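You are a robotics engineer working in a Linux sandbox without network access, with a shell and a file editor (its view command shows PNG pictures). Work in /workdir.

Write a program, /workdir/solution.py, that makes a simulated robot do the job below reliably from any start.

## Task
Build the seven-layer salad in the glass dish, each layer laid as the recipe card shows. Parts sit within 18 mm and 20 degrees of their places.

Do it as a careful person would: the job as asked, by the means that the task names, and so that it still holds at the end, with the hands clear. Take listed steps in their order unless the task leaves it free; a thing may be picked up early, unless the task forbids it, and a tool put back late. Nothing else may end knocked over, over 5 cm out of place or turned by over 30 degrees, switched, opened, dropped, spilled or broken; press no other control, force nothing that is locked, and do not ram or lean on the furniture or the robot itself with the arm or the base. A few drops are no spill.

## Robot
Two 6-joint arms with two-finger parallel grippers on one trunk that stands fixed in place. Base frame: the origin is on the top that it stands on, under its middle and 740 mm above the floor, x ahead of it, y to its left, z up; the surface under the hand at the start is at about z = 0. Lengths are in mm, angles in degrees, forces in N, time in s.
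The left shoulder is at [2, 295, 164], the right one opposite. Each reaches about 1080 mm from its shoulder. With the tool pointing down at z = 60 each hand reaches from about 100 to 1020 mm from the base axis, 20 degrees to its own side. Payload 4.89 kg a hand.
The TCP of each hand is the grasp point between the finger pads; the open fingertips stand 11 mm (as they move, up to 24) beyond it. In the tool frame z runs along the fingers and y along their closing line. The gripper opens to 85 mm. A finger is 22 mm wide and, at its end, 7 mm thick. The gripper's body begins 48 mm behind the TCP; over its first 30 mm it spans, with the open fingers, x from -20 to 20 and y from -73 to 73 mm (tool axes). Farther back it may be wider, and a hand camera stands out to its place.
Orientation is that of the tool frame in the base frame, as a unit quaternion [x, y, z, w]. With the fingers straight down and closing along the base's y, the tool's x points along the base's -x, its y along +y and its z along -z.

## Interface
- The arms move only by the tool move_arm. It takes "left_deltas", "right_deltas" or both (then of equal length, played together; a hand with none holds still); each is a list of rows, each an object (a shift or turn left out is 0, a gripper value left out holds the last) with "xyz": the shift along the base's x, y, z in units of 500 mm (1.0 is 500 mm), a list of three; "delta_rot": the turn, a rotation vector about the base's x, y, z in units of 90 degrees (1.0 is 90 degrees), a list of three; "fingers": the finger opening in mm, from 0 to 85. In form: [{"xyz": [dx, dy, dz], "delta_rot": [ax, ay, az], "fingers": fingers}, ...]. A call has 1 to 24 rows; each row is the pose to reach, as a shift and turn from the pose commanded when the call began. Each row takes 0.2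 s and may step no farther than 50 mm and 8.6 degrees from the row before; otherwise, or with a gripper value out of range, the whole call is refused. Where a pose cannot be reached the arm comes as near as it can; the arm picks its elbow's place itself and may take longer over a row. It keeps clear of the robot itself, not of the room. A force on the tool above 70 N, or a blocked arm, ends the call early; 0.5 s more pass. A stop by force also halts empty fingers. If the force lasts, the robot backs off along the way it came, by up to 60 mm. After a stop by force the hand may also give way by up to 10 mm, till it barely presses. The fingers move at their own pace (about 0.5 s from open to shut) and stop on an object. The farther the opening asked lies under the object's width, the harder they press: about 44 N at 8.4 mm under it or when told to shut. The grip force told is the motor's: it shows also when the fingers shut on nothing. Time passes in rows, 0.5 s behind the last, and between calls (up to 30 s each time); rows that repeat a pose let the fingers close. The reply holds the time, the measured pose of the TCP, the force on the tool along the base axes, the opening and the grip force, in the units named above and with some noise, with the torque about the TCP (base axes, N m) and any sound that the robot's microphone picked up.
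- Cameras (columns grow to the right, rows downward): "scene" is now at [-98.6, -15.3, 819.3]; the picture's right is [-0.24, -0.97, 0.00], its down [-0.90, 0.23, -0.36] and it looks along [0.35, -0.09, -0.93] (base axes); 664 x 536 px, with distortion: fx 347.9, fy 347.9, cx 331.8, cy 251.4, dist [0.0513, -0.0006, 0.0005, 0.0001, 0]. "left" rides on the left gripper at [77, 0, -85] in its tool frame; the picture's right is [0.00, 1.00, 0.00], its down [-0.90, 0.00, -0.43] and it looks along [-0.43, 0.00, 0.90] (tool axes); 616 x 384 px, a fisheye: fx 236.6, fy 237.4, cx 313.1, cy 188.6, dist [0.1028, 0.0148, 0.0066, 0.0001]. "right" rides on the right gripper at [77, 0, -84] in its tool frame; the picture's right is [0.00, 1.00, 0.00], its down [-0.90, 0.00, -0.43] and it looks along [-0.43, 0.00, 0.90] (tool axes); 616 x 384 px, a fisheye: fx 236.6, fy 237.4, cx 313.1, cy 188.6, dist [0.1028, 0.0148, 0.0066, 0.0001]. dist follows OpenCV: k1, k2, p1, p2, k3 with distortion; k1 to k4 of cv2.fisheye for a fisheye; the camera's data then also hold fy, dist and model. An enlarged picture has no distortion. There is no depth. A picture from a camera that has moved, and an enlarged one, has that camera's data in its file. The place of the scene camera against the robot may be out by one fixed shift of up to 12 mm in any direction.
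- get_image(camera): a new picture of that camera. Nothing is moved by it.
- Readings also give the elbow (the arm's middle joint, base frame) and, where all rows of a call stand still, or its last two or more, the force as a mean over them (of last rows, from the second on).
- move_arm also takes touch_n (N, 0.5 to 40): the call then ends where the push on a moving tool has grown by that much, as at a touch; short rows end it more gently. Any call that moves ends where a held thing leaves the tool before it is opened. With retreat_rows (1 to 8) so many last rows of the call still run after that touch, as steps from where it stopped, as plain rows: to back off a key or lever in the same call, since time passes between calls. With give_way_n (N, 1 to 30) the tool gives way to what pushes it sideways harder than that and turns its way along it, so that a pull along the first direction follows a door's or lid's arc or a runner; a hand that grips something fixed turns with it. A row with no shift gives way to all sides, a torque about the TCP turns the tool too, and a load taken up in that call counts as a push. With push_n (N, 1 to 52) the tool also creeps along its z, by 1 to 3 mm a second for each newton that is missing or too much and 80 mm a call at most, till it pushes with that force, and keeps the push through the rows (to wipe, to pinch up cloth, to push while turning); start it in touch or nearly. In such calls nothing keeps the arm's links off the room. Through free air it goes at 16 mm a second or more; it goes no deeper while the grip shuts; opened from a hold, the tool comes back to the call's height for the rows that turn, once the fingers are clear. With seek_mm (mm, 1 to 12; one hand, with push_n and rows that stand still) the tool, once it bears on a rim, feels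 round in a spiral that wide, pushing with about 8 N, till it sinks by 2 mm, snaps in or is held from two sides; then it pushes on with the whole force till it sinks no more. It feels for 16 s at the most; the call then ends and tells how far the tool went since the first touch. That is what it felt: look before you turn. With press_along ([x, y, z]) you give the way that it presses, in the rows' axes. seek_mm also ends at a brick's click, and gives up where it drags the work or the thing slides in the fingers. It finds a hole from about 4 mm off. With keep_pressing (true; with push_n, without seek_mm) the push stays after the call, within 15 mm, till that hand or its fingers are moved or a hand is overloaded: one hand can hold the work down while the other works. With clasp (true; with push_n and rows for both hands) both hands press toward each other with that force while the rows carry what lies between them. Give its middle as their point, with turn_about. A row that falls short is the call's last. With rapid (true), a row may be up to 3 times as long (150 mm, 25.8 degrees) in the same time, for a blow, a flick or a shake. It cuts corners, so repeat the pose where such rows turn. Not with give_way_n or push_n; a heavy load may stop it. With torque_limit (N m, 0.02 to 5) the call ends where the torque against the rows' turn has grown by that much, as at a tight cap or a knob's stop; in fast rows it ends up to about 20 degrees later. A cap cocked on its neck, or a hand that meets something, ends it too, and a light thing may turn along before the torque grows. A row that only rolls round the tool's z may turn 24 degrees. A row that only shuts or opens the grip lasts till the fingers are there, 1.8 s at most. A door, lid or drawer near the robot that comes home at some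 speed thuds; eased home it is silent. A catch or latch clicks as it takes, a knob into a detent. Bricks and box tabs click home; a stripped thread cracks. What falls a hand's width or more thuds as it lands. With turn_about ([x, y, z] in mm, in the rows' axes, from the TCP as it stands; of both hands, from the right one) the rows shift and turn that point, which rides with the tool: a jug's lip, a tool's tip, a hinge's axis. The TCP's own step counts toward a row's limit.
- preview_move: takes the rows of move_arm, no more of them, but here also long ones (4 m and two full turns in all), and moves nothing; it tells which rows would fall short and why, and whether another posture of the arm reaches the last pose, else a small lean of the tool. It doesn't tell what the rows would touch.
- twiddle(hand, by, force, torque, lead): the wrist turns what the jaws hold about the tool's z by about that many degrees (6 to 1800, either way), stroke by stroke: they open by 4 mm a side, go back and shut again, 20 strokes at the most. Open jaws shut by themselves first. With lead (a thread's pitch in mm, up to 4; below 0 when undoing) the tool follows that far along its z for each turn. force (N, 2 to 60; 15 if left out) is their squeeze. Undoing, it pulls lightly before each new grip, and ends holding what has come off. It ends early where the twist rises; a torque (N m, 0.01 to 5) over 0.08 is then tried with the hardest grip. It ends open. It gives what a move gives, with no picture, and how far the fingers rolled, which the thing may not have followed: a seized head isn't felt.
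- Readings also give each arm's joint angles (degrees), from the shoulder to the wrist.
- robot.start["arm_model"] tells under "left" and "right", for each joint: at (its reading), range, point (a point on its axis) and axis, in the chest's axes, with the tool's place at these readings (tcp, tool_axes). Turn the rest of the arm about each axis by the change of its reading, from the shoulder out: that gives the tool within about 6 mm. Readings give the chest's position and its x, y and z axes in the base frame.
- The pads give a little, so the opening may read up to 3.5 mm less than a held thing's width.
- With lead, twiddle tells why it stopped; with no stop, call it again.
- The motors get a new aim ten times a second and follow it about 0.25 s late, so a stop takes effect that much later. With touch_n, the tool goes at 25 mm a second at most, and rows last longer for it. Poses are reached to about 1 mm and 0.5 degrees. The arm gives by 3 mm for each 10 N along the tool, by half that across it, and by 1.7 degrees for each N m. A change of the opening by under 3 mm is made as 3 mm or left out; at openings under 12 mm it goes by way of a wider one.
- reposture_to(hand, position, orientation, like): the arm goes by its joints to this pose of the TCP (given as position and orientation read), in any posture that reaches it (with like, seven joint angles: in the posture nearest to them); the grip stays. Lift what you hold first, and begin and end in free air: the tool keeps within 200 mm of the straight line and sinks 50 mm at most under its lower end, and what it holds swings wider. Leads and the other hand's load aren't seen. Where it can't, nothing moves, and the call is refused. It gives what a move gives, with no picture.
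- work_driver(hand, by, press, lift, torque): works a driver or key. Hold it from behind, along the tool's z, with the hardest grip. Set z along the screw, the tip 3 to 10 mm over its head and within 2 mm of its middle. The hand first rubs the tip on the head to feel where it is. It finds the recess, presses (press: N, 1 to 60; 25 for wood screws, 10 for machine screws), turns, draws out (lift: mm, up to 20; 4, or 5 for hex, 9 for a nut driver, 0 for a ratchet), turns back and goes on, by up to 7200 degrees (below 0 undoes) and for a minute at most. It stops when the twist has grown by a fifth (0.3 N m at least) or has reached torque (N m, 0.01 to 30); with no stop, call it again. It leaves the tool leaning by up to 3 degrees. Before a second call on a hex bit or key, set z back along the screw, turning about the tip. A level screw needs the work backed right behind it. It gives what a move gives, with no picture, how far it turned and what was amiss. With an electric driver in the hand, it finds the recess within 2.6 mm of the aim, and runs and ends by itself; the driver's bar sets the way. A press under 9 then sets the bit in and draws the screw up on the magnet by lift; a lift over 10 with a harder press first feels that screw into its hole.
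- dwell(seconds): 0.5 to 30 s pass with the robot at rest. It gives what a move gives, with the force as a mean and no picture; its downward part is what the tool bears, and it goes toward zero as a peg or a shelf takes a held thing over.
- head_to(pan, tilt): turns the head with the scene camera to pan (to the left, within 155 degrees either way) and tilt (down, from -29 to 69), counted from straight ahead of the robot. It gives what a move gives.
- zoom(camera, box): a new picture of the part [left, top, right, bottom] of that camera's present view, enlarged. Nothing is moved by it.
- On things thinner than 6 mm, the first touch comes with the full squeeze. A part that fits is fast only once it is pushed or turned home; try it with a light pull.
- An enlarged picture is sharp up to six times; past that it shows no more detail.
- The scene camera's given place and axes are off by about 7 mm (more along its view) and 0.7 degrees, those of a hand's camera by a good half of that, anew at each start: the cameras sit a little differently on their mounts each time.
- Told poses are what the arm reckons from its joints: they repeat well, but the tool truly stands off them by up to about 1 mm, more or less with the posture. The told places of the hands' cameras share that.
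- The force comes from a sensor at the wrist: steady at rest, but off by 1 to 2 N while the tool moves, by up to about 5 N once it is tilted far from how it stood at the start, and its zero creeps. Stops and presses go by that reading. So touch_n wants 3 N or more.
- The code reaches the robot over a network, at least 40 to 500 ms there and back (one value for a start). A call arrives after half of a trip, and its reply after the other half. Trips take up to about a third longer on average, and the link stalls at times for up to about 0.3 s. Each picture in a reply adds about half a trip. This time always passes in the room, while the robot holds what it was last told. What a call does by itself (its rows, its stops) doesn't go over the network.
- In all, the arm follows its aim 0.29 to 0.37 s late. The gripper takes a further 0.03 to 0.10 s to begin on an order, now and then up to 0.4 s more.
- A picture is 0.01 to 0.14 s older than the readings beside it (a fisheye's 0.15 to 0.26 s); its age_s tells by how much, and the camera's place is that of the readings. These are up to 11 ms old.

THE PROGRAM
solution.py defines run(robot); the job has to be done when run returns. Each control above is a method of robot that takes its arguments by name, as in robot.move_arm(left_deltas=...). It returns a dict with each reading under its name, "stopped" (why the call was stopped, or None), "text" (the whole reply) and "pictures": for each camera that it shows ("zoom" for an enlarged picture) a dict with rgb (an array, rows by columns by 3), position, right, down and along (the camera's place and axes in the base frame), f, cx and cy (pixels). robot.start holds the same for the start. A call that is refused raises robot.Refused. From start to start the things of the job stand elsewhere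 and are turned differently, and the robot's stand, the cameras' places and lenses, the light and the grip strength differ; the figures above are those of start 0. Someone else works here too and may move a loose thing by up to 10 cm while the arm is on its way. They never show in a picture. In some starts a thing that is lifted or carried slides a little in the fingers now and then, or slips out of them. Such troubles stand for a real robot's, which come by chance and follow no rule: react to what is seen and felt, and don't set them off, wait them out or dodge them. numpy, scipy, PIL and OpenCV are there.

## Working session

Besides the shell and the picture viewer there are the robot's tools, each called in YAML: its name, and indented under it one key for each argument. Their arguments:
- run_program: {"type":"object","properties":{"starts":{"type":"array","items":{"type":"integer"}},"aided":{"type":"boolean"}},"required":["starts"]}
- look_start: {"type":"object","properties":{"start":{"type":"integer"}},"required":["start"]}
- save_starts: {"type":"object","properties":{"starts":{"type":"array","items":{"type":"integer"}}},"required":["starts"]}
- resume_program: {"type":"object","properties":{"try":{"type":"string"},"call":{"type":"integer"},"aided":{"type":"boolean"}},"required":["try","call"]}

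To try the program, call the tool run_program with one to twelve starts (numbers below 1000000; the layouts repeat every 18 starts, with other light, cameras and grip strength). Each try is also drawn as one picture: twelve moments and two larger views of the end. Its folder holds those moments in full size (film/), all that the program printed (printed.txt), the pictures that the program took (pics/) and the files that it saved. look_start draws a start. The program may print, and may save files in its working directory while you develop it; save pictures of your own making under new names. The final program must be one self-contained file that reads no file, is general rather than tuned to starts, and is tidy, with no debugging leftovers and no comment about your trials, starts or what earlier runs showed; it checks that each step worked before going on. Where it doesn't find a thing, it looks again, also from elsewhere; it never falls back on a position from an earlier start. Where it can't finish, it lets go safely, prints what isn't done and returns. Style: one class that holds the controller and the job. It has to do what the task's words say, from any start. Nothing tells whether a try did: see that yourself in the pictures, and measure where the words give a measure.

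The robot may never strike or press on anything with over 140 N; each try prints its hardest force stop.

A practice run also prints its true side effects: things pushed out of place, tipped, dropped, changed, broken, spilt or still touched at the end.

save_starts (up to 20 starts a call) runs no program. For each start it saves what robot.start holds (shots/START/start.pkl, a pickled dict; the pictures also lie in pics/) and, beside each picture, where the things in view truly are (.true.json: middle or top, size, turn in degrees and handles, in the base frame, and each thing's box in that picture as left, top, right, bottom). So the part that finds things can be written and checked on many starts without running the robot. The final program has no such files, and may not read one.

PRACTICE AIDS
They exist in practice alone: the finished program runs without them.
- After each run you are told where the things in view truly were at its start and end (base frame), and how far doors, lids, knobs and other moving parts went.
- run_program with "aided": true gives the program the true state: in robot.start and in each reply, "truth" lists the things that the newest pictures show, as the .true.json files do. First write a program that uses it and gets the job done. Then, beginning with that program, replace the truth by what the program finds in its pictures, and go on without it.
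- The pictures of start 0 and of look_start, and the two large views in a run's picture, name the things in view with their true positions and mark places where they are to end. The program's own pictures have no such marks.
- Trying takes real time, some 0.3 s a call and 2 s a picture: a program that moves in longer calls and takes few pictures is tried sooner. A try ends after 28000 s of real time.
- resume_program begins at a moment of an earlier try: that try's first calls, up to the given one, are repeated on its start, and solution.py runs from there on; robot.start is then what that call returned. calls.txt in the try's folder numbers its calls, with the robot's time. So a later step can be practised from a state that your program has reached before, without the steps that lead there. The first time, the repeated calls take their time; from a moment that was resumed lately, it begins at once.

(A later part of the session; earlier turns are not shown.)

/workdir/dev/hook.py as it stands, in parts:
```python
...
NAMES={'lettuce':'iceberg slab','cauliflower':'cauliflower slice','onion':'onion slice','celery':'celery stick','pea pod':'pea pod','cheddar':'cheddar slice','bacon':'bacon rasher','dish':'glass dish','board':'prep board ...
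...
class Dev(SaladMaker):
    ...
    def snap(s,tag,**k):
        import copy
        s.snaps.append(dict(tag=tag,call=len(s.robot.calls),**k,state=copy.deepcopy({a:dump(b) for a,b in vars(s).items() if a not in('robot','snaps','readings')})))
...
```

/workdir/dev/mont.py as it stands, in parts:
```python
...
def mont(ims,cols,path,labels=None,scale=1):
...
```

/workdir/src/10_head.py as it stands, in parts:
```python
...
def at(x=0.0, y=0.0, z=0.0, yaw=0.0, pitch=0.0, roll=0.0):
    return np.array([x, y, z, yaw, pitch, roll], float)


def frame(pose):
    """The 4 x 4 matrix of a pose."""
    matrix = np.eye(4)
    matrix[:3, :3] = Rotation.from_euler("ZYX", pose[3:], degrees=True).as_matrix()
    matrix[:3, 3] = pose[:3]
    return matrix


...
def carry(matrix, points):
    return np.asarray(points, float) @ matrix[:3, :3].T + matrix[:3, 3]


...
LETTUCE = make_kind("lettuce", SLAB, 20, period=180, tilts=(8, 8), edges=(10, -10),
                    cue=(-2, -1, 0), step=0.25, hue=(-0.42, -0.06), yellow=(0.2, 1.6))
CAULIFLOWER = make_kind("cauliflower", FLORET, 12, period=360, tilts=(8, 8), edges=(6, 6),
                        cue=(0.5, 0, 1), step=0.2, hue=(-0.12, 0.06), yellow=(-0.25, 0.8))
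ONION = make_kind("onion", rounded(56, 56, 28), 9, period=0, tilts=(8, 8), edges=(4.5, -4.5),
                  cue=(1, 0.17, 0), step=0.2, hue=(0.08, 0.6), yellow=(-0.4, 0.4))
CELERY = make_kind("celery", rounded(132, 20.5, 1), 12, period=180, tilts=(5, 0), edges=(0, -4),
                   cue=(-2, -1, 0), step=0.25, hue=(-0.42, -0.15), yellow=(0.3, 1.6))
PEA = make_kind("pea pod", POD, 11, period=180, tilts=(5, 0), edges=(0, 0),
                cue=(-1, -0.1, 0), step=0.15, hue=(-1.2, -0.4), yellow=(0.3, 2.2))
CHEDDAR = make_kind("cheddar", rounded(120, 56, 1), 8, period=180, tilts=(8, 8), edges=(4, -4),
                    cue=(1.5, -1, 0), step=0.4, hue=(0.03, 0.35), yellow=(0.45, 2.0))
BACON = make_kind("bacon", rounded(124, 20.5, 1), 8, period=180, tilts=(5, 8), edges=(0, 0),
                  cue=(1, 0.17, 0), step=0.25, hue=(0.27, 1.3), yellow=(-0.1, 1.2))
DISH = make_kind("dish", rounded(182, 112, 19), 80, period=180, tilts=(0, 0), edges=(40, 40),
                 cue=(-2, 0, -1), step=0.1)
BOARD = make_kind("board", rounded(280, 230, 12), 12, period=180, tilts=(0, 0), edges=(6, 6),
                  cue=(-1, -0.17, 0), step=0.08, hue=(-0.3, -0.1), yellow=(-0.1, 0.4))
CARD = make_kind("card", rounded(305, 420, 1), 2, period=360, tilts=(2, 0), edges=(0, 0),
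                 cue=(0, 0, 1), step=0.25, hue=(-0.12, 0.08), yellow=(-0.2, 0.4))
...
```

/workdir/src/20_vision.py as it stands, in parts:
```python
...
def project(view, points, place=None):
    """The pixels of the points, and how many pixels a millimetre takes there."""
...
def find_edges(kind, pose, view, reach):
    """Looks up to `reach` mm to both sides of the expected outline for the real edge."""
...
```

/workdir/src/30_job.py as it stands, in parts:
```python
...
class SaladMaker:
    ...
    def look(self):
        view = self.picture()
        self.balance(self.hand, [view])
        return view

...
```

```bash
cd /workdir; cat $(ls -d runs/* | tail -1)/trace.txt | cut -c1-210 | head -120
```

```text
  11    14 survey dish81 card79 boar84 boar82 lett95 caul100 caul100 onio100 onio96 cele96 cele96 pea 87 pea 85 pea 84 ched100 baco82 baco74
  24    40 calib left [ 3.1  0.3 -2.8  0.   0.1 -0.2] shift [7.7 0.9] white [  7.2 -22.5   0. ] at [291.5 -60.9  40.   14.6   0.    0. ] ERR [-0.5  0.1  0. ] yaw -0.4 tilt 0/0
  24    40 == lettuce left [438.  299.3  19.   82.2   0.8   3. ]
  30    46   inspect True at [437.6 307.1  25.   81.5   0.4  -6.4] ERR [-1.4  0.1  3. ] yaw -0.5 tilt 6/0
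  31    46   plan [435.3 307.6  45.9 -98.5  -0.4   6.4] hold [  0.    0.  -21.1 180.    0.    0. ] open 77 0.1s
  36    54   fingers 48.2-> 49.3 2.6 [-0.2, -0.2, 3.0] z 47.3
  37    56   fingers 77.2-> 77.3 0.1 [-0.5, -0.5, -0.4] z 45.7
  37    56   SETBACK RuntimeError: the fingers missed the lettuce
  54    80 calib right [ 2.1 -0.2 -1.7  0.3  0.2  0.5] shift [7.7 0.9] white [  8.8 -22.6   0. ] at [291.6 -61.   40.   15.2   0.    0. ] ERR [-0.4  0.   0. ] yaw 0.2 tilt 0/0
  54    80 == lettuce right [437.6 307.1  25.   81.5   0.4  -6.4]
  60    86   inspect True at [440.6 306.7  22.   80.8   0.   -0. ] ERR [ 0.6 -0.3  0. ] yaw -0.2 tilt 0/0
  61    86   plan [440.6 306.7  43.1  80.8   0.    0. ] hold [ -0.    0.  -21.1   0.    0.    0. ] open 77 0.1s
  66    95   fingers 48.2-> 55.6 17.1 [-0.2, -0.2, 0.2] z 43.2
  69    98   held [  0.5  -0.1 -23.2   0.   -0.6   0. ] sup 0.89 w 55.6 f 16.9  ERR [ 1.3  0.6 -2.2] yaw 0.1 tilt 1/1
  73   102   held [  0.5  -0.1 -23.2   0.   -0.6   0. ] sup 0.91 w 55.6 f 17.0  ERR [ 1.8  0.1 -2.5] yaw -0.1 tilt 0/1
  73   102   dish True sup 0.96 at [292.4 -60.6  40.   15.1   0.    0. ] ERR [0.4 0.4 0. ] yaw 0.1 tilt 0/0
  76   107   held [  0.5  -0.1 -23.2   0.   -0.6   0. ] sup 0.91 w 55.6 f 16.7  ERR [ 1.8 -0.2 -2.6] yaw 0.1 tilt 0/1
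  76   107   dish True sup 0.73 at [293.  -60.6  40.   15.2   0.    0. ] ERR [1.  0.4 0. ] yaw 0.2 tilt 0/0
  77   109     move: stopped in row 7 (right hand): the force on the tool changed by as much as was asked; the commanded pose now lies on the row's line, as far along as the tool got [] {'left_contact_force': [
  78   110   fingers 62.2-> 61.9 0.0 [0.4, -0.2, 0.5] z 58.7
  83   115   dish True sup 0.95 at [291.4 -60.   40.   15.2   0.    0. ] ERR [0.4 1.  0. ] yaw 0.2 tilt 0/0
  83   115   laid [-0.6  0.1 -0.2]  ERR [-0.2  0.9  0. ] yaw 0.0 tilt 0/0
  83   115 == cauliflower right [ 244.4   90.4   15.  -103.7    0.3   -0.8]
  89   120   inspect True at [ 240.9   93.6   18.  -103.9    0.     0. ] ERR [-0.1  0.6  0. ] yaw 0.1 tilt 0/0
  90   120   plan [240.9  93.6  35.6  76.1   0.    0. ] hold [   0.     0.   -17.6 -180.     0.     0. ] open 74 0.1s
  95   128   fingers 45.5-> 52.1 12.8 [0.3, -0.2, 1.1] z 35.8
  98   131   held [   0.     0.   -17.6 -180.     0.     0. ] sup 0.10 w 52.1 f 12.7  ERR [ 1.1 -0.3  0.2] yaw -0.1 tilt 0/0
 102   136   held [   0.4    0.7  -18.9 -172.2   -3.9   -0. ] sup 0.52 w 52.1 f 12.9  ERR [-0.2 -0.7 -1.2] yaw 7.3 tilt 4/1
 102   136   dish True sup 0.83 at [290.3 -59.7  40.   15.6   0.    0. ] ERR [-0.7  1.3  0. ] yaw 0.6 tilt 0/0
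 105   141   held [  -0.4    0.2  -18.5 -177.3    9.     0.3] sup 0.49 w 52.1 f 12.8  ERR [ 0.8 -0.  -1.5] yaw 2.7 tilt 13/4
 105   141   dish True sup 0.66 at [331.2 -49.2  40.   15.1   0.    0. ] ERR [40.2 11.8  0. ] yaw 0.1 tilt 0/0
 109   144   held [  -0.4    0.2  -18.5 -177.3    9.     0.3] sup 0.00 w 52.1 f 12.9  ERR [ 0.4 -0.4 -1. ] yaw 2.9 tilt 0/8
 109   144   dish True sup 0.58 at [347.8  68.   40.   -1.2   0.    0. ] ERR [ 56.8 129.    0. ] yaw -16.2 tilt 0/0
 112   146   held [   0.8    2.   -19.3 -174.    10.2   -4.6] sup 0.51 w 52.1 f 13.0  ERR [-0.4 -2.5 -1.7] yaw 5.9 tilt 6/9
 112   146   dish True sup 0.60 at [329.1 185.2  40.   -1.1   0.    0. ] ERR [ 38.1 246.2   0. ] yaw -16.1 tilt 0/0
 115   148   held [   0.8    2.   -19.3 -174.    10.2   -4.6] sup 0.47 w 52.1 f 12.7  ERR [-0.  -2.  -2.2] yaw 7.2 tilt 0/11
 115   148   dish True sup 0.55 at [322.8 218.8  40.   -1.3   0.    0. ] ERR [ 31.8 279.8   0. ] yaw -16.3 tilt 0/0
 115   148   SETBACK RuntimeError: the cauliflower does not go down into the dish
 119   159     move: stopped in row 3 (right hand): the force on the tool changed by as much as was asked; the commanded pose now lies on the row's line, as far along as the tool got [] {'left_contact_force': [
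 120   160   fingers 59.5-> 59.1 0.0 [-0.1, -0.2, 0.7] z 39.5
 122   163 == cauliflower right [428.3  69.3  15.   49.9   0.5  -0.4]
 128   168   inspect True at [428.7  73.4  18.   50.2  -0.    0. ] ERR [-0.3  0.4  0. ] yaw 0.2 tilt 0/0
 129   168   plan [428.7  73.4  35.6  50.2   0.    0. ] hold [ -0.    0.  -17.6  -0.    0.    0. ] open 74 0.1s
 134   176   fingers 45.5-> 52.1 12.6 [0.0, -0.4, 0.4] z 35.6
 137   179   held [  3.6  -0.7 -16.6  -6.5  -4.7  -0.9] sup 0.37 w 52.1 f 13.1  ERR [2.1 0.6 1. ] yaw -4.2 tilt 5/0
 141   182   held [  1.4  -1.7 -18.1  -8.9   1.   -2.3] sup 0.56 w 52.1 f 12.5  ERR [ 0.7 -2.1 -0.1] yaw -6.6 tilt 6/5
 141   182   dish True sup 0.67 at [302.8 156.3  40.   -1.1   0.    0. ] ERR [ 11.8 217.3   0. ] yaw -16.1 tilt 0/0
 144   184   held [  1.4  -1.7 -18.1  -8.9   1.   -2.3] sup 0.49 w 52.1 f 12.8  ERR [ 0.7 -2.1 -0.4] yaw -6.3 tilt 0/3
 144   184   dish True sup 0.48 at [288.1  50.6  40.   15.7   0.    0. ] ERR [ -2.9 111.6   0. ] yaw 0.7 tilt 0/0
 147   186   held [  1.4  -1.7 -18.1  -8.9   1.   -2.3] sup 0.40 w 52.1 f 12.8  ERR [ 2.  -1.4 -1.1] yaw -6.3 tilt 0/3
 147   186   dish True sup 0.80 at [292.  -60.5  40.   15.3   0.    0. ] ERR [1.  0.5 0. ] yaw 0.3 tilt 0/0
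 150   188   held [  1.4  -1.7 -18.1  -8.9   1.   -2.3] sup 0.00 w 52.1 f 12.3  ERR [ 1.6 -1.7 -0.5] yaw -6.6 tilt 0/3
 150   188   dish True sup 0.86 at [291.7 -60.7  40.   14.7   0.    0. ] ERR [0.7 0.3 0. ] yaw -0.3 tilt 0/0
 153   192   held [ -0.1  -2.1 -16.   -9.9 -11.4  -4.5] sup 0.52 w 52.1 f 12.1  ERR [ 0.1 -2.8  1.3] yaw -8.0 tilt 12/3
 153   192   dish True sup 0.38 at [292.2 -60.1  40.   14.9   0.    0. ] ERR [1.2 0.9 0. ] yaw -0.1 tilt 0/0
 154   194   SETBACK RuntimeError: the cauliflower does not go down into the dish
 158   203     move: stopped in row 4 (right hand): the force on the tool changed by as much as was asked; the commanded pose now lies on the row's line, as far along as the tool got [] {'left_contact_force': [
 159   204   fingers 59.5-> 59.8 0.0 [0.7, 0.0, 1.2] z 37.9
 165   218 == cauliflower left [ 240.9   93.6   20.2 -104.2   -0.2   -0.1]
 171   223   inspect True at [ 242.    91.9   18.  -110.8   -0.    -0. ] ERR [ 0.  -0.1  0. ] yaw 0.2 tilt 0/0
 172   223   plan [ 242.    91.9   35.6 -110.8    0.     0. ] hold [  0.    0.  -17.6   0.    0.    0. ] open 74 0.1s
 177   232   fingers 45.5-> 52.1 13.0 [-0.8, 0.6, 2.5] z 36.5
 180   234   held [ -0.7  -0.  -18.3  -1.3  -1.1  -2.6] sup 0.41 w 52.1 f 12.5  ERR [-0.7 -0.2  0.7] yaw -1.1 tilt 3/0
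 184   239   held [ -2.9   1.4 -19.7   2.7   4.9   2. ] sup 0.56 w 52.1 f 13.0  ERR [-2.2  0.8 -1.6] yaw 3.4 tilt 7/2
 184   239   dish True sup 0.76 at [290.8 -61.3  40.   14.3   0.    0. ] ERR [-0.2 -0.3  0. ] yaw -0.7 tilt 0/0
 187   244   held [ -2.9   1.4 -19.7   2.7   4.9   2. ] sup 0.46 w 52.1 f 13.0  ERR [-2.4  0.9 -0.7] yaw 2.3 tilt 0/5
 187   244   dish True sup 0.37 at [290.9 -61.2  40.   14.3   0.    0. ] ERR [-0.1 -0.2  0. ] yaw -0.7 tilt 0/0
 189   248   fingers 59.5-> 59.1 0.1 [-0.5, -0.7, -0.6] z 59.9
 194   252   dish True sup 0.94 at [291.6 -59.6  40.   14.7   0.    0. ] ERR [0.6 1.4 0. ] yaw -0.3 tilt 0/0
 194   252   laid [-35.4  -1.8  -5.1]  ERR [-0.2  0.7  0. ] yaw -1.4 tilt 0/0
 194   252 == cauliflower left [429.   73.9  22.1  50.2  -0.2  -0.1]
 200   257   inspect True at [426.   76.7  18.   57.6  -0.    0. ] ERR [-1.   0.7  0. ] yaw -0.4 tilt 0/0
 201   257   plan [426.   76.7  35.6  57.6   0.    0. ] hold [  0.   -0.  -17.6  -0.    0.    0. ] open 74 0.1s
 206   265   fingers 45.5-> 52.1 12.8 [-1.4, 0.5, 1.6] z 36.2
 209   268   held [-11.8  -1.3 -18.3  -3.1  16.    5.3] sup 0.51 w 52.1 f 13.0  ERR [ -5.3 -10.1  -0.4] yaw -2.6 tilt 17/1
 213   271   held [ -0.6  -2.6 -15.9  -7.2   3.2   5.5] sup 0.44 w 52.1 f 13.2  ERR [ 0.1 -2.3  1.8] yaw -7.1 tilt 13/16
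 213   271   dish True sup 0.81 at [287.9 -60.4  40.   14.9   0.    0. ] ERR [-3.1  0.6  0. ] yaw -0.1 tilt 0/0
 216   276   held [  0.7  -1.7 -16.9  -6.1  -4.8   1.3] sup 0.39 w 52.1 f 13.0  ERR [ 1.6 -0.3  1. ] yaw -5.0 tilt 9/5
 216   276   dish True sup 0.59 at [280.  -62.9  40.   14.9   0.    0. ] ERR [-11.   -1.9   0. ] yaw -0.1 tilt 0/0
 220   279   held [  1.6  -0.7 -17.8  -3.3  -5.6   1.1] sup 0.48 w 52.1 f 12.7  ERR [ 2.5 -0.2  0.1] yaw -2.5 tilt 1/6
 220   279   dish True sup 0.74 at [294.7 -59.3  40.   14.7   0.    0. ] ERR [3.7 1.7 0. ] yaw -0.3 tilt 0/0
 223   284   held [  1.6  -0.7 -17.8  -3.3  -5.6   1.1] sup 0.46 w 52.1 f 12.6  ERR [ 1.6 -0.2 -0. ] yaw -3.2 tilt 0/7
 223   284   dish True sup 0.59 at [258.1 -68.6  40.   15.1   0.    0. ] ERR [-32.9  -7.6   0. ] yaw 0.1 tilt 0/0
 227   287   held [  1.6  -0.7 -17.8  -3.3  -5.6   1.1] sup 0.47 w 52.1 f 12.8  ERR [ 1.9 -0.1  0.7] yaw -3.2 tilt 0/7
 227   287   dish True sup 0.97 at [291.3 -59.6  40.   14.5   0.    0. ] ERR [0.3 1.4 0. ] yaw -0.5 tilt 0/0
 230   289   held [  1.6  -0.7 -17.8  -3.3  -5.6   1.1] sup 0.44 w 52.1 f 12.8  ERR [ 2.4 -0.3 -0.2] yaw -3.3 tilt 0/7
 230   289   dish True sup 0.96 at [291.5 -59.9  40.   14.6   0.    0. ] ERR [0.5 1.1 0. ] yaw -0.4 tilt 0/0
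 233   294   held [  1.6  -0.7 -17.8  -3.3  -5.6   1.1] sup 0.48 w 52.1 f 13.1  ERR [ 1.7 -0.3  0.3] yaw -2.2 tilt 0/7
 233   294   dish True sup 0.61 at [254.8 -69.6  40.   14.9   0.    0. ] ERR [-36.2  -8.6   0. ] yaw -0.1 tilt 0/0
 234   296   SETBACK RuntimeError: the cauliflower does not go down into the dish
 239   306   fingers 59.5-> 59.1 0.2 [-0.6, 0.2, -1.3] z 36.8
 241   308 == cauliflower left [426.1  76.4  20.1  57.7  -0.    0.3]
 247   312   inspect True at [424.   75.3  18.   60.1  -0.    0. ] ERR [-1.   0.3  0. ] yaw 0.1 tilt 0/0
 248   312   plan [424.   75.3  35.6  60.1   0.    0. ] hold [  0.   -0.  -17.6  -0.    0.    0. ] open 74 0.1s
 253   320   fingers 45.5-> 52.1 12.6 [-0.6, -0.2, 2.0] z 36.2
 256   323   held [  0.   -0.  -17.6  -0.    0.    0. ] sup 0.43 w 52.1 f 12.7  ERR [-0.4  0.6  0.9] yaw 0.0 tilt 0/0
 260   326   held [  0.7   0.3 -17.8  -1.   -3.9   2.9] sup 0.40 w 52.1 f 12.6  ERR [1.1 1.  0.7] yaw -1.1 tilt 4/1
 260   326   dish True sup 0.84 at [291.6 -60.3  40.   14.6   0.    0. ] ERR [0.6 0.7 0. ] yaw -0.4 tilt 0/0
 263   328   held [  0.7   0.3 -17.8  -1.   -3.9   2.9] sup 0.46 w 52.1 f 12.8  ERR [ 0.7  1.1 -0.4] yaw -0.4 tilt 0/5
 263   328   dish True sup 0.93 at [291.4 -59.6  40.   14.7   0.    0. ] ERR [0.4 1.4 0. ] yaw -0.3 tilt 0/0
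 266   332   held [  0.7   0.3 -17.8  -1.   -3.9   2.9] sup 0.47 w 52.1 f 12.9  ERR [ 1.2  0.2 -0.1] yaw -0.3 tilt 0/5
 266   332   dish True sup 0.59 at [258.  -68.8  40.   14.7   0.    0. ] ERR [-33.   -7.8   0. ] yaw -0.3 tilt 0/0
 270   336   held [ -1.3  -1.4 -19.7  -6.2   4.4  -2.1] sup 0.52 w 52.1 f 12.7  ERR [-1.1 -1.2 -1.1] yaw -6.0 tilt 10/5
 270   336   dish True sup 0.62 at [255.5 -69.5  40.   14.5   0.    0. ] ERR [-35.5  -8.5   0. ] yaw -0.5 tilt 0/0
 273   340   held [ -1.5  -0.7 -17.9  -3.5  -3.1  -9.6] sup 0.47 w 52.1 f 13.1  ERR [-1.2 -0.9  0. ] yaw -3.1 tilt 10/5
 273   340   dish True sup 0.74 at [291.3 -60.3  40.   14.6   0.    0. ] ERR [0.3 0.7 0. ] yaw -0.4 tilt 0/0
 277   344   held [ -0.3  -1.3 -20.3  -3.5   1.8  -6.2] sup 0.44 w 52.1 f 12.3  ERR [ 0.4 -1.1 -2.3] yaw -2.4 tilt 6/10
 277   344   dish True sup 0.87 at [291.4 -60.2  40.   14.7   0.    0. ] ERR [0.4 0.8 0. ] yaw -0.3 tilt 0/0
 280   349   held [ -0.3  -1.3 -20.3  -3.5   1.8  -6.2] sup 0.45 w 52.1 f 13.1  ERR [ 0.3 -1.  -2.8] yaw -2.5 tilt 0/6
 280   349   dish True sup 0.58 at [266.4 -66.5  40.   14.7   0.    0. ] ERR [-24.6  -5.5   0. ] yaw -0.3 tilt 0/0
 281   351   SETBACK RuntimeError: the cauliflower does not go down into the dish
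 286   360   fingers 59.5-> 59.8 0.0 [-0.6, 0.1, -1.1] z 39.9
 292   375 == cauliflower right [424.2  74.6  19.6  60.1  -0.2  -0. ]
 298   380   inspect True at [424.1  77.6  18.   61.   -0.   -0. ] ERR [0.1 0.6 0. ] yaw 1.0 tilt 0/0
 299   380   plan [424.1  77.6  35.6  61.    0.    0. ] hold [ -0.   -0.  -17.6  -0.    0.    0. ] open 74 0.1s
 304   388   fingers 45.5-> 52.1 13.0 [0.1, -0.7, 3.2] z 35.9
 307   391   held [ -0.   -0.  -17.6  -0.    0.    0. ] sup 0.22 w 52.1 f 13.1  ERR [1.5 0.7 0.5] yaw 0.9 tilt 0/0
 311   394   held [  2.6  -1.  -18.4  -7.9  -1.8  -2.6] sup 0.42 w 52.1 f 12.7  ERR [ 2.4 -1.7  0.1] yaw -5.5 tilt 3/2
 311   394   dish True sup 0.66 at [269.3 -66.4  40.   15.2   0.    0. ] ERR [-21.7  -5.4   0. ] yaw 0.2 tilt 0/0
 314   399   held [  2.6  -1.  -18.4  -7.9  -1.8  -2.6] sup 0.50 w 52.1 f 13.0  ERR [ 1.5 -0.6 -0.6] yaw -5.7 tilt 0/3
```

```bash
cd /workdir/dev; cat > lab.py <<'E'
import sys,glob,pickle,time,os; sys.path.insert(0,'/workdir/dev'); from mont import *
exec(''.join(open(f).read() for f in sorted(glob.glob('/workdir/src/*.py')))+open('/workdir/dev/hook.py').read())
KINDS={k.name:k for k in (LETTUCE,CAULIFLOWER,ONION,CELERY,PEA,CHEDDAR,BACON,DISH,BOARD,CARD)}
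def undump(o):
    if isinstance(o,list): return [undump(x) for x in o]
    if isinstance(o,dict) and '_kind' in o: return KINDS[o['_kind']]
    if isinstance(o,dict) and '_rec' in o: return Record(**{a:undump(b) for a,b in o['_rec'].items()})
    return o.copy() if isinstance(o,(np.ndarray,dict)) else o
class Stub:
    Refused=ValueError
    def __init__(s,log,i): s.log=log; s.i=i; s.start=log['start']; s.truth=log['calls'][i][2].get('truth') or []
    def get_image(s,**k):
        c=dict(s.log['calls'][s.i][2]); c['pictures']={a:{**p,'rgb':cv2.imdecode(p['rgb'],1)} for a,p in c['pictures'].items()}; s.rgb=list(c['pictures'].values())[0]['rgb']; return c
    def preview_move(s,**k): return {'text':'every row is in reach'}
def load(run): return pickle.load(open(sorted(glob.glob(f'/workdir/runs/*{run}/log.pkl'))[-1],'rb'))
def restore(log,snap,call=None,cls=None):
    """controller as at the snapshot; robot.get_image gives the picture of `call` (1-based; default: the snapshot's last call)"""
    i=(call or snap['call'])-1; d=(cls or SaladMaker)(Stub(log,i))
    for n,k,c in log['calls'][:i+1]:
        if n=='move_arm': d.readings.update(c)
    for a,b in snap['state'].items(): setattr(d,a,undump(b))
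    return d
def snap_at(log,call,tag=None): return [s for s in log['snaps'] if s['call']<=call and tag in(None,s['tag'])][-1]
def truth(d,kind,near):
    T=[t for t in d.robot.truth if t['name']==NAMES[kind.name]]
    if not T: return None
    t=min(T,key=lambda t:np.linalg.norm(np.array(t['centre'])-near[:3])); p=at(*t['centre'],t['yaw']+(90 if kind is PEA else 0)); return p
def bright(rgb): return (255*(rgb/255)**.7).astype(np.uint8)
def draw(im,kind,pose,view,col=(255,0,255)):
    e=find_edges(kind,pose,view,3)
    for q,w,sh,m in zip(project(view,carry(frame(pose),e.points))[0],e.weight,e.shown,e.miss):
        if sh: cv2.circle(im,tuple((q*8).astype(int).tolist()),10,col if w>.5 and m<1.6 else (0,120,255),-1,cv2.LINE_AA,3)
    return im
E
cat > v1.py <<'E'
from lab import *
log=load('010_start1013'); ims=[];lab=[]
for c in (102,105,187,213,216,223):
    d=restore(log,snap_at(log,c)); v=d.look(); im=bright(d.robot.rgb); draw(im,DISH,truth(d,DISH,d.dish.pose),v); ims.append(im); lab.append(c)
for c in (27,30):
    d=restore(log,snap_at(log,c),c); v=d.look(); im=bright(d.robot.rgb); draw(im,LETTUCE,at(439,307,22,82),v); ims.append(im); lab.append(c)
mont(ims,3,'/workdir/tmp/a.png',lab)
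E
python3 v1.py; sed -n '121,400p' ../runs/010_start1013/trace.txt | grep -v 'held\|dish True' | cut -c1-200 | tail -75
```

```text
 323   410   fingers 59.5-> 59.8 0.0 [0.9, -0.6, 0.8] z 60.9
 328   415   laid [35.2  2.2  5. ]  ERR [1.3 0.4 0. ] yaw 0.2 tilt 0/0
 328   415   laid [-35.2  -1.4  -5.2]  ERR [0.3 0.4 0. ] yaw -0.9 tilt 0/0
 328   415 == onion right [ 403.1 -238.4   13.5    0.     3.4   -4.9]
 334   419   inspect True at [ 402.1 -238.6   18.7    0.     4.5   -2.3] ERR [0.1 0.4 1.7] yaw 0.0 tilt 5/0
 335   419   plan [ 403.5 -237.9   36.     0.     4.5   -2.3] hold [  0.    0.  -17.4   0.    0.    0. ] open 76 0.3s
 340   428   fingers 46.8-> 53.2 13.3 [0.3, -0.8, 3.9] z 37.2
 357   444   dish False sup 0.10 at [267.3 -63.8  40.   12.    0.    0. ] ERR [-23.7  -2.8   0. ] yaw -3.0 tilt 0/0
 364   449   SETBACK RuntimeError: the onion does not go down into the dish
 369   458   fingers 60.8-> 60.5 0.0 [0.9, -0.4, 1.0] z 44.8
 375   471 == onion left [ 269.1 -277.3   13.5    0.     0.1    2. ]
 381   477   inspect True at [ 265.2 -277.4   18.6    0.    -4.     2.4] ERR [0.2 0.6 1.6] yaw -0.0 tilt 5/0
 382   477   plan [ 264.  -278.1   36.    -0.    -4.     2.4] hold [ -0.    0.  -17.4  -0.    0.   -0. ] open 76 0.3s
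 387   485   fingers 46.8-> 52.5 12.2 [-0.7, -0.3, -0.6] z 35.9
 397   492   dish False sup 0.20 at [252.8 -71.9  40.   15.    0.    0. ] ERR [-38.2 -10.9   0. ] yaw 0.0 tilt 0/0
 409   505   fingers 60.8-> 61.6 0.0 [-0.1, -0.4, -1.4] z 72.8
 414   509   laid [-43.4   0.9   0. ]  ERR [ 0.3  2.  -0.5] yaw 0.0 tilt 0/0
 414   509 == onion left [ 402.1 -238.4   19.8    0.1    4.5   -2.4]
 420   514   inspect True at [ 396.7 -237.1   17.8    0.1    2.4   -3.3] ERR [-0.3  0.9  0.8] yaw -0.0 tilt 4/0
 421   514   plan [ 397.4 -236.1   35.1    0.1    2.4   -3.3] hold [  0.   -0.  -17.4   0.    0.    0. ] open 76 0.3s
 426   522   fingers 46.8-> 53.2 12.6 [-0.7, -0.3, 1.4] z 36.6
 438   536   fingers 60.8-> 61.6 0.1 [0.0, 0.2, -1.8] z 69.5
 443   540   laid [30.7  1.  -0. ]  ERR [-1.1  1.2 -0.5] yaw 0.0 tilt 0/0
 443   540   laid [-43.4   1.    0. ]  ERR [ 0.2  2.4 -0.5] yaw 0.0 tilt 0/0
 443   540 == celery left [268.6 240.2  18.   75.2   0.    0. ]
 449   545   inspect True at [264.8 230.1  18.   74.4  -0.    0. ] ERR [-1.2  1.1  0. ] yaw -0.6 tilt 0/0
 450   545   plan [264.8 230.1  39.4  74.4   0.    0. ] hold [  0.    0.  -21.4   0.    0.    0. ] open 40 0.2s
 455   553   fingers 11.5-> 18.9 17.2 [-1.3, 0.4, 2.1] z 40.0
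 466   566     move: stopped in row 7 (left hand): the force on the tool changed by as much as was asked; the commanded pose now lies on the row's line, as far along as the tool got [] {'left_contact_
 467   567   fingers 25.5-> 25.5 0.1 [-0.3, -0.2, -1.3] z 75.4
 472   571   laid [ -1.1 -17.9  -0.9]  ERR [-0.   0.9  0. ] yaw -0.3 tilt 0/0
 472   571 == celery left [351.1 119.   18.   85.8   0.    0. ]
 478   576   inspect True at [350.5 119.6  18.   85.3  -0.    0. ] ERR [-0.5  1.6  0. ] yaw -0.7 tilt 0/0
 479   576   plan [350.5 119.6  39.4  85.3   0.    0. ] hold [  0.   -0.  -21.4   0.    0.    0. ] open 40 0.1s
 484   584   fingers 11.5-> 18.9 17.6 [-1.0, 0.7, -0.1] z 40.1
 496   599   fingers 25.5-> 25.5 0.1 [-0.9, 0.8, -1.7] z 76.8
 501   603   laid [-0.4 17.5 -0.2]  ERR [-0.3  1.1  0. ] yaw -0.6 tilt 0/0
 501   603   laid [ -0.3 -18.   -1.2]  ERR [-0.3  0.8  0. ] yaw -0.6 tilt 0/0
 505   614 == pea pod right [ 416.4 -375.5   14.5  -74.8    1.7    0. ]
 511   619   inspect True at [ 416.5 -379.9   17.5  -74.9   -0.     0. ] ERR [ 0.5 -1.9 -0.5] yaw 0.1 tilt 0/0
 512   619   plan [ 416.5 -379.9   38.5  105.1    0.     0. ] hold [ -0.  -0. -21. 180.   0.   0.] open 35 0.2s
 517   627   fingers 6.0-> 15.0 16.0 [0.4, -0.3, 1.1] z 38.6
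 529   640   fingers 20.0-> 20.3 0.1 [0.0, -0.6, 0.8] z 84.6
 534   646   laid [-42.8   0.3 -90.3]  ERR [0.5 1.3 0.5] yaw 0.2 tilt 0/0
 537   656 == pea pod left [ 254.5 -343.8   17.5  -12.3    0.     0. ]
 543   662   inspect True at [ 255.2 -343.7   17.5  -10.3    0.     0. ] ERR [-0.8  1.3 -0.5] yaw 1.7 tilt 0/0
 544   662   plan [ 255.2 -343.7   38.5  -10.3    0.     0. ] hold [  0.   0. -21.  -0.   0.   0.] open 35 0.2s
 549   670   fingers 6.0-> 15.0 16.7 [-0.7, 0.3, -0.6] z 39.1
 581   703   SETBACK RuntimeError: the pea pod does not go down into the dish
 586   713   fingers 20.0-> 20.3 0.1 [-1.0, -0.7, -0.6] z 43.3
 588   716 == pea pod left [ 255.4 -343.7   18.7  -10.3    0.1    0.4]
 594   720   inspect True at [ 253.4 -341.9   17.5  -10.7    0.     0. ] ERR [-0.6  0.1 -0.5] yaw -0.7 tilt 0/0
 595   720   plan [ 253.4 -341.9   38.5  -10.7    0.     0. ] hold [ -0.   0. -21.  -0.   0.   0.] open 35 0.2s
 600   728   fingers 6.0-> 15.0 16.3 [0.4, -0.3, -0.7] z 37.8
 619   749   fingers 20.0-> 20.3 0.1 [0.5, -0.9, -1.0] z 85.6
 624   755   laid [ 41.6   4.5 -89.9]  ERR [-1.5  0.1  0.5] yaw -1.2 tilt 0/0
 624   755   laid [-43.5  -2.7 -89.4]  ERR [ 0.1 -0.3  0.5] yaw 0.2 tilt 0/0
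 628   766 == pea pod right [ 265.2 -481.5   14.5   82.4   -0.2    0. ]
 631   768   SETBACK RuntimeError: the right hand cannot get a view
 635   779 == pea pod left [ 263.8 -487.5   27.3   81.8    0.     0. ]
 635   779   SETBACK RuntimeError: the left hand cannot get a view
 638   788 == pea pod right [ 263.8 -487.5   27.3   81.8    0.     0. ]
 641   791   SETBACK RuntimeError: the right hand cannot get a view
 645   802 == pea pod left [ 263.9 -484.3   23.4   84.8   10.5    0. ]
 645   802   SETBACK RuntimeError: the left hand cannot get a view
 648   810 == pea pod right [ 263.9 -484.3   23.4   84.8   10.5    0. ]
 651   813   SETBACK RuntimeError: the right hand cannot get a view
```

View /workdir/tmp/a.png

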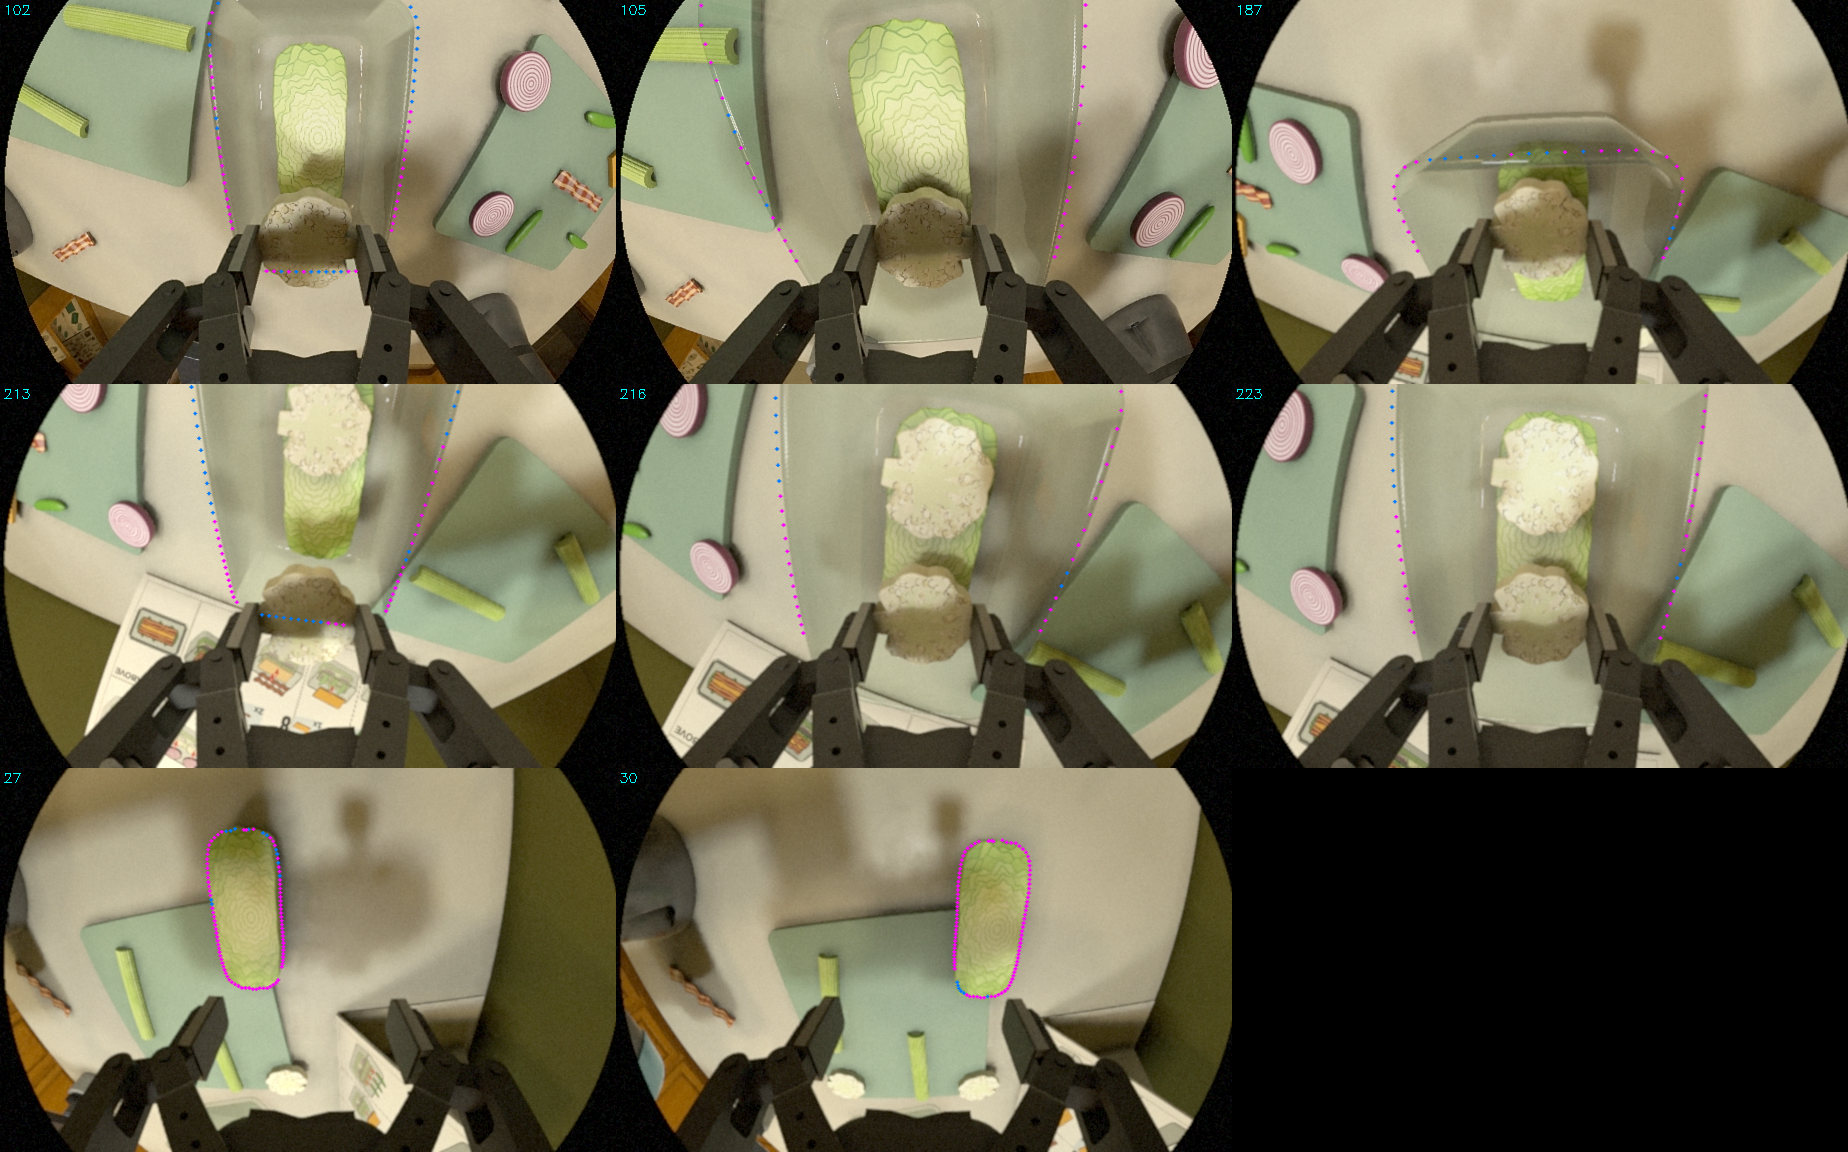

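```bash
cd /workdir/dev; cat > v1.py <<'E'
from lab import *
log=load('010_start1013'); ims=[]
for c in (86,98,102,137,209,216,307,328):
    d=restore(log,snap_at(log,c),c)
    if log['calls'][c-1][0]!='get_image': print(c); continue
    v=d.look(); t=cv2.GaussianBlur(v.tones,(0,0),1); y=slice(60,310); x=slice(200,430)
    g=lambda a,s:np.uint8(np.clip(128+a*s,0,255))[y,x]
    ims.append([bright(d.robot.rgb)[y,x],g(t@[1,.17,0],700),g(t[...,1]+.2,250),g(t[...,2]-4.5,100)])
mont([i[k] for k in range(4) for i in ims],len(ims),'/workdir/tmp/a.png')
E
python3 v1.py
```

```text
(no output)
```

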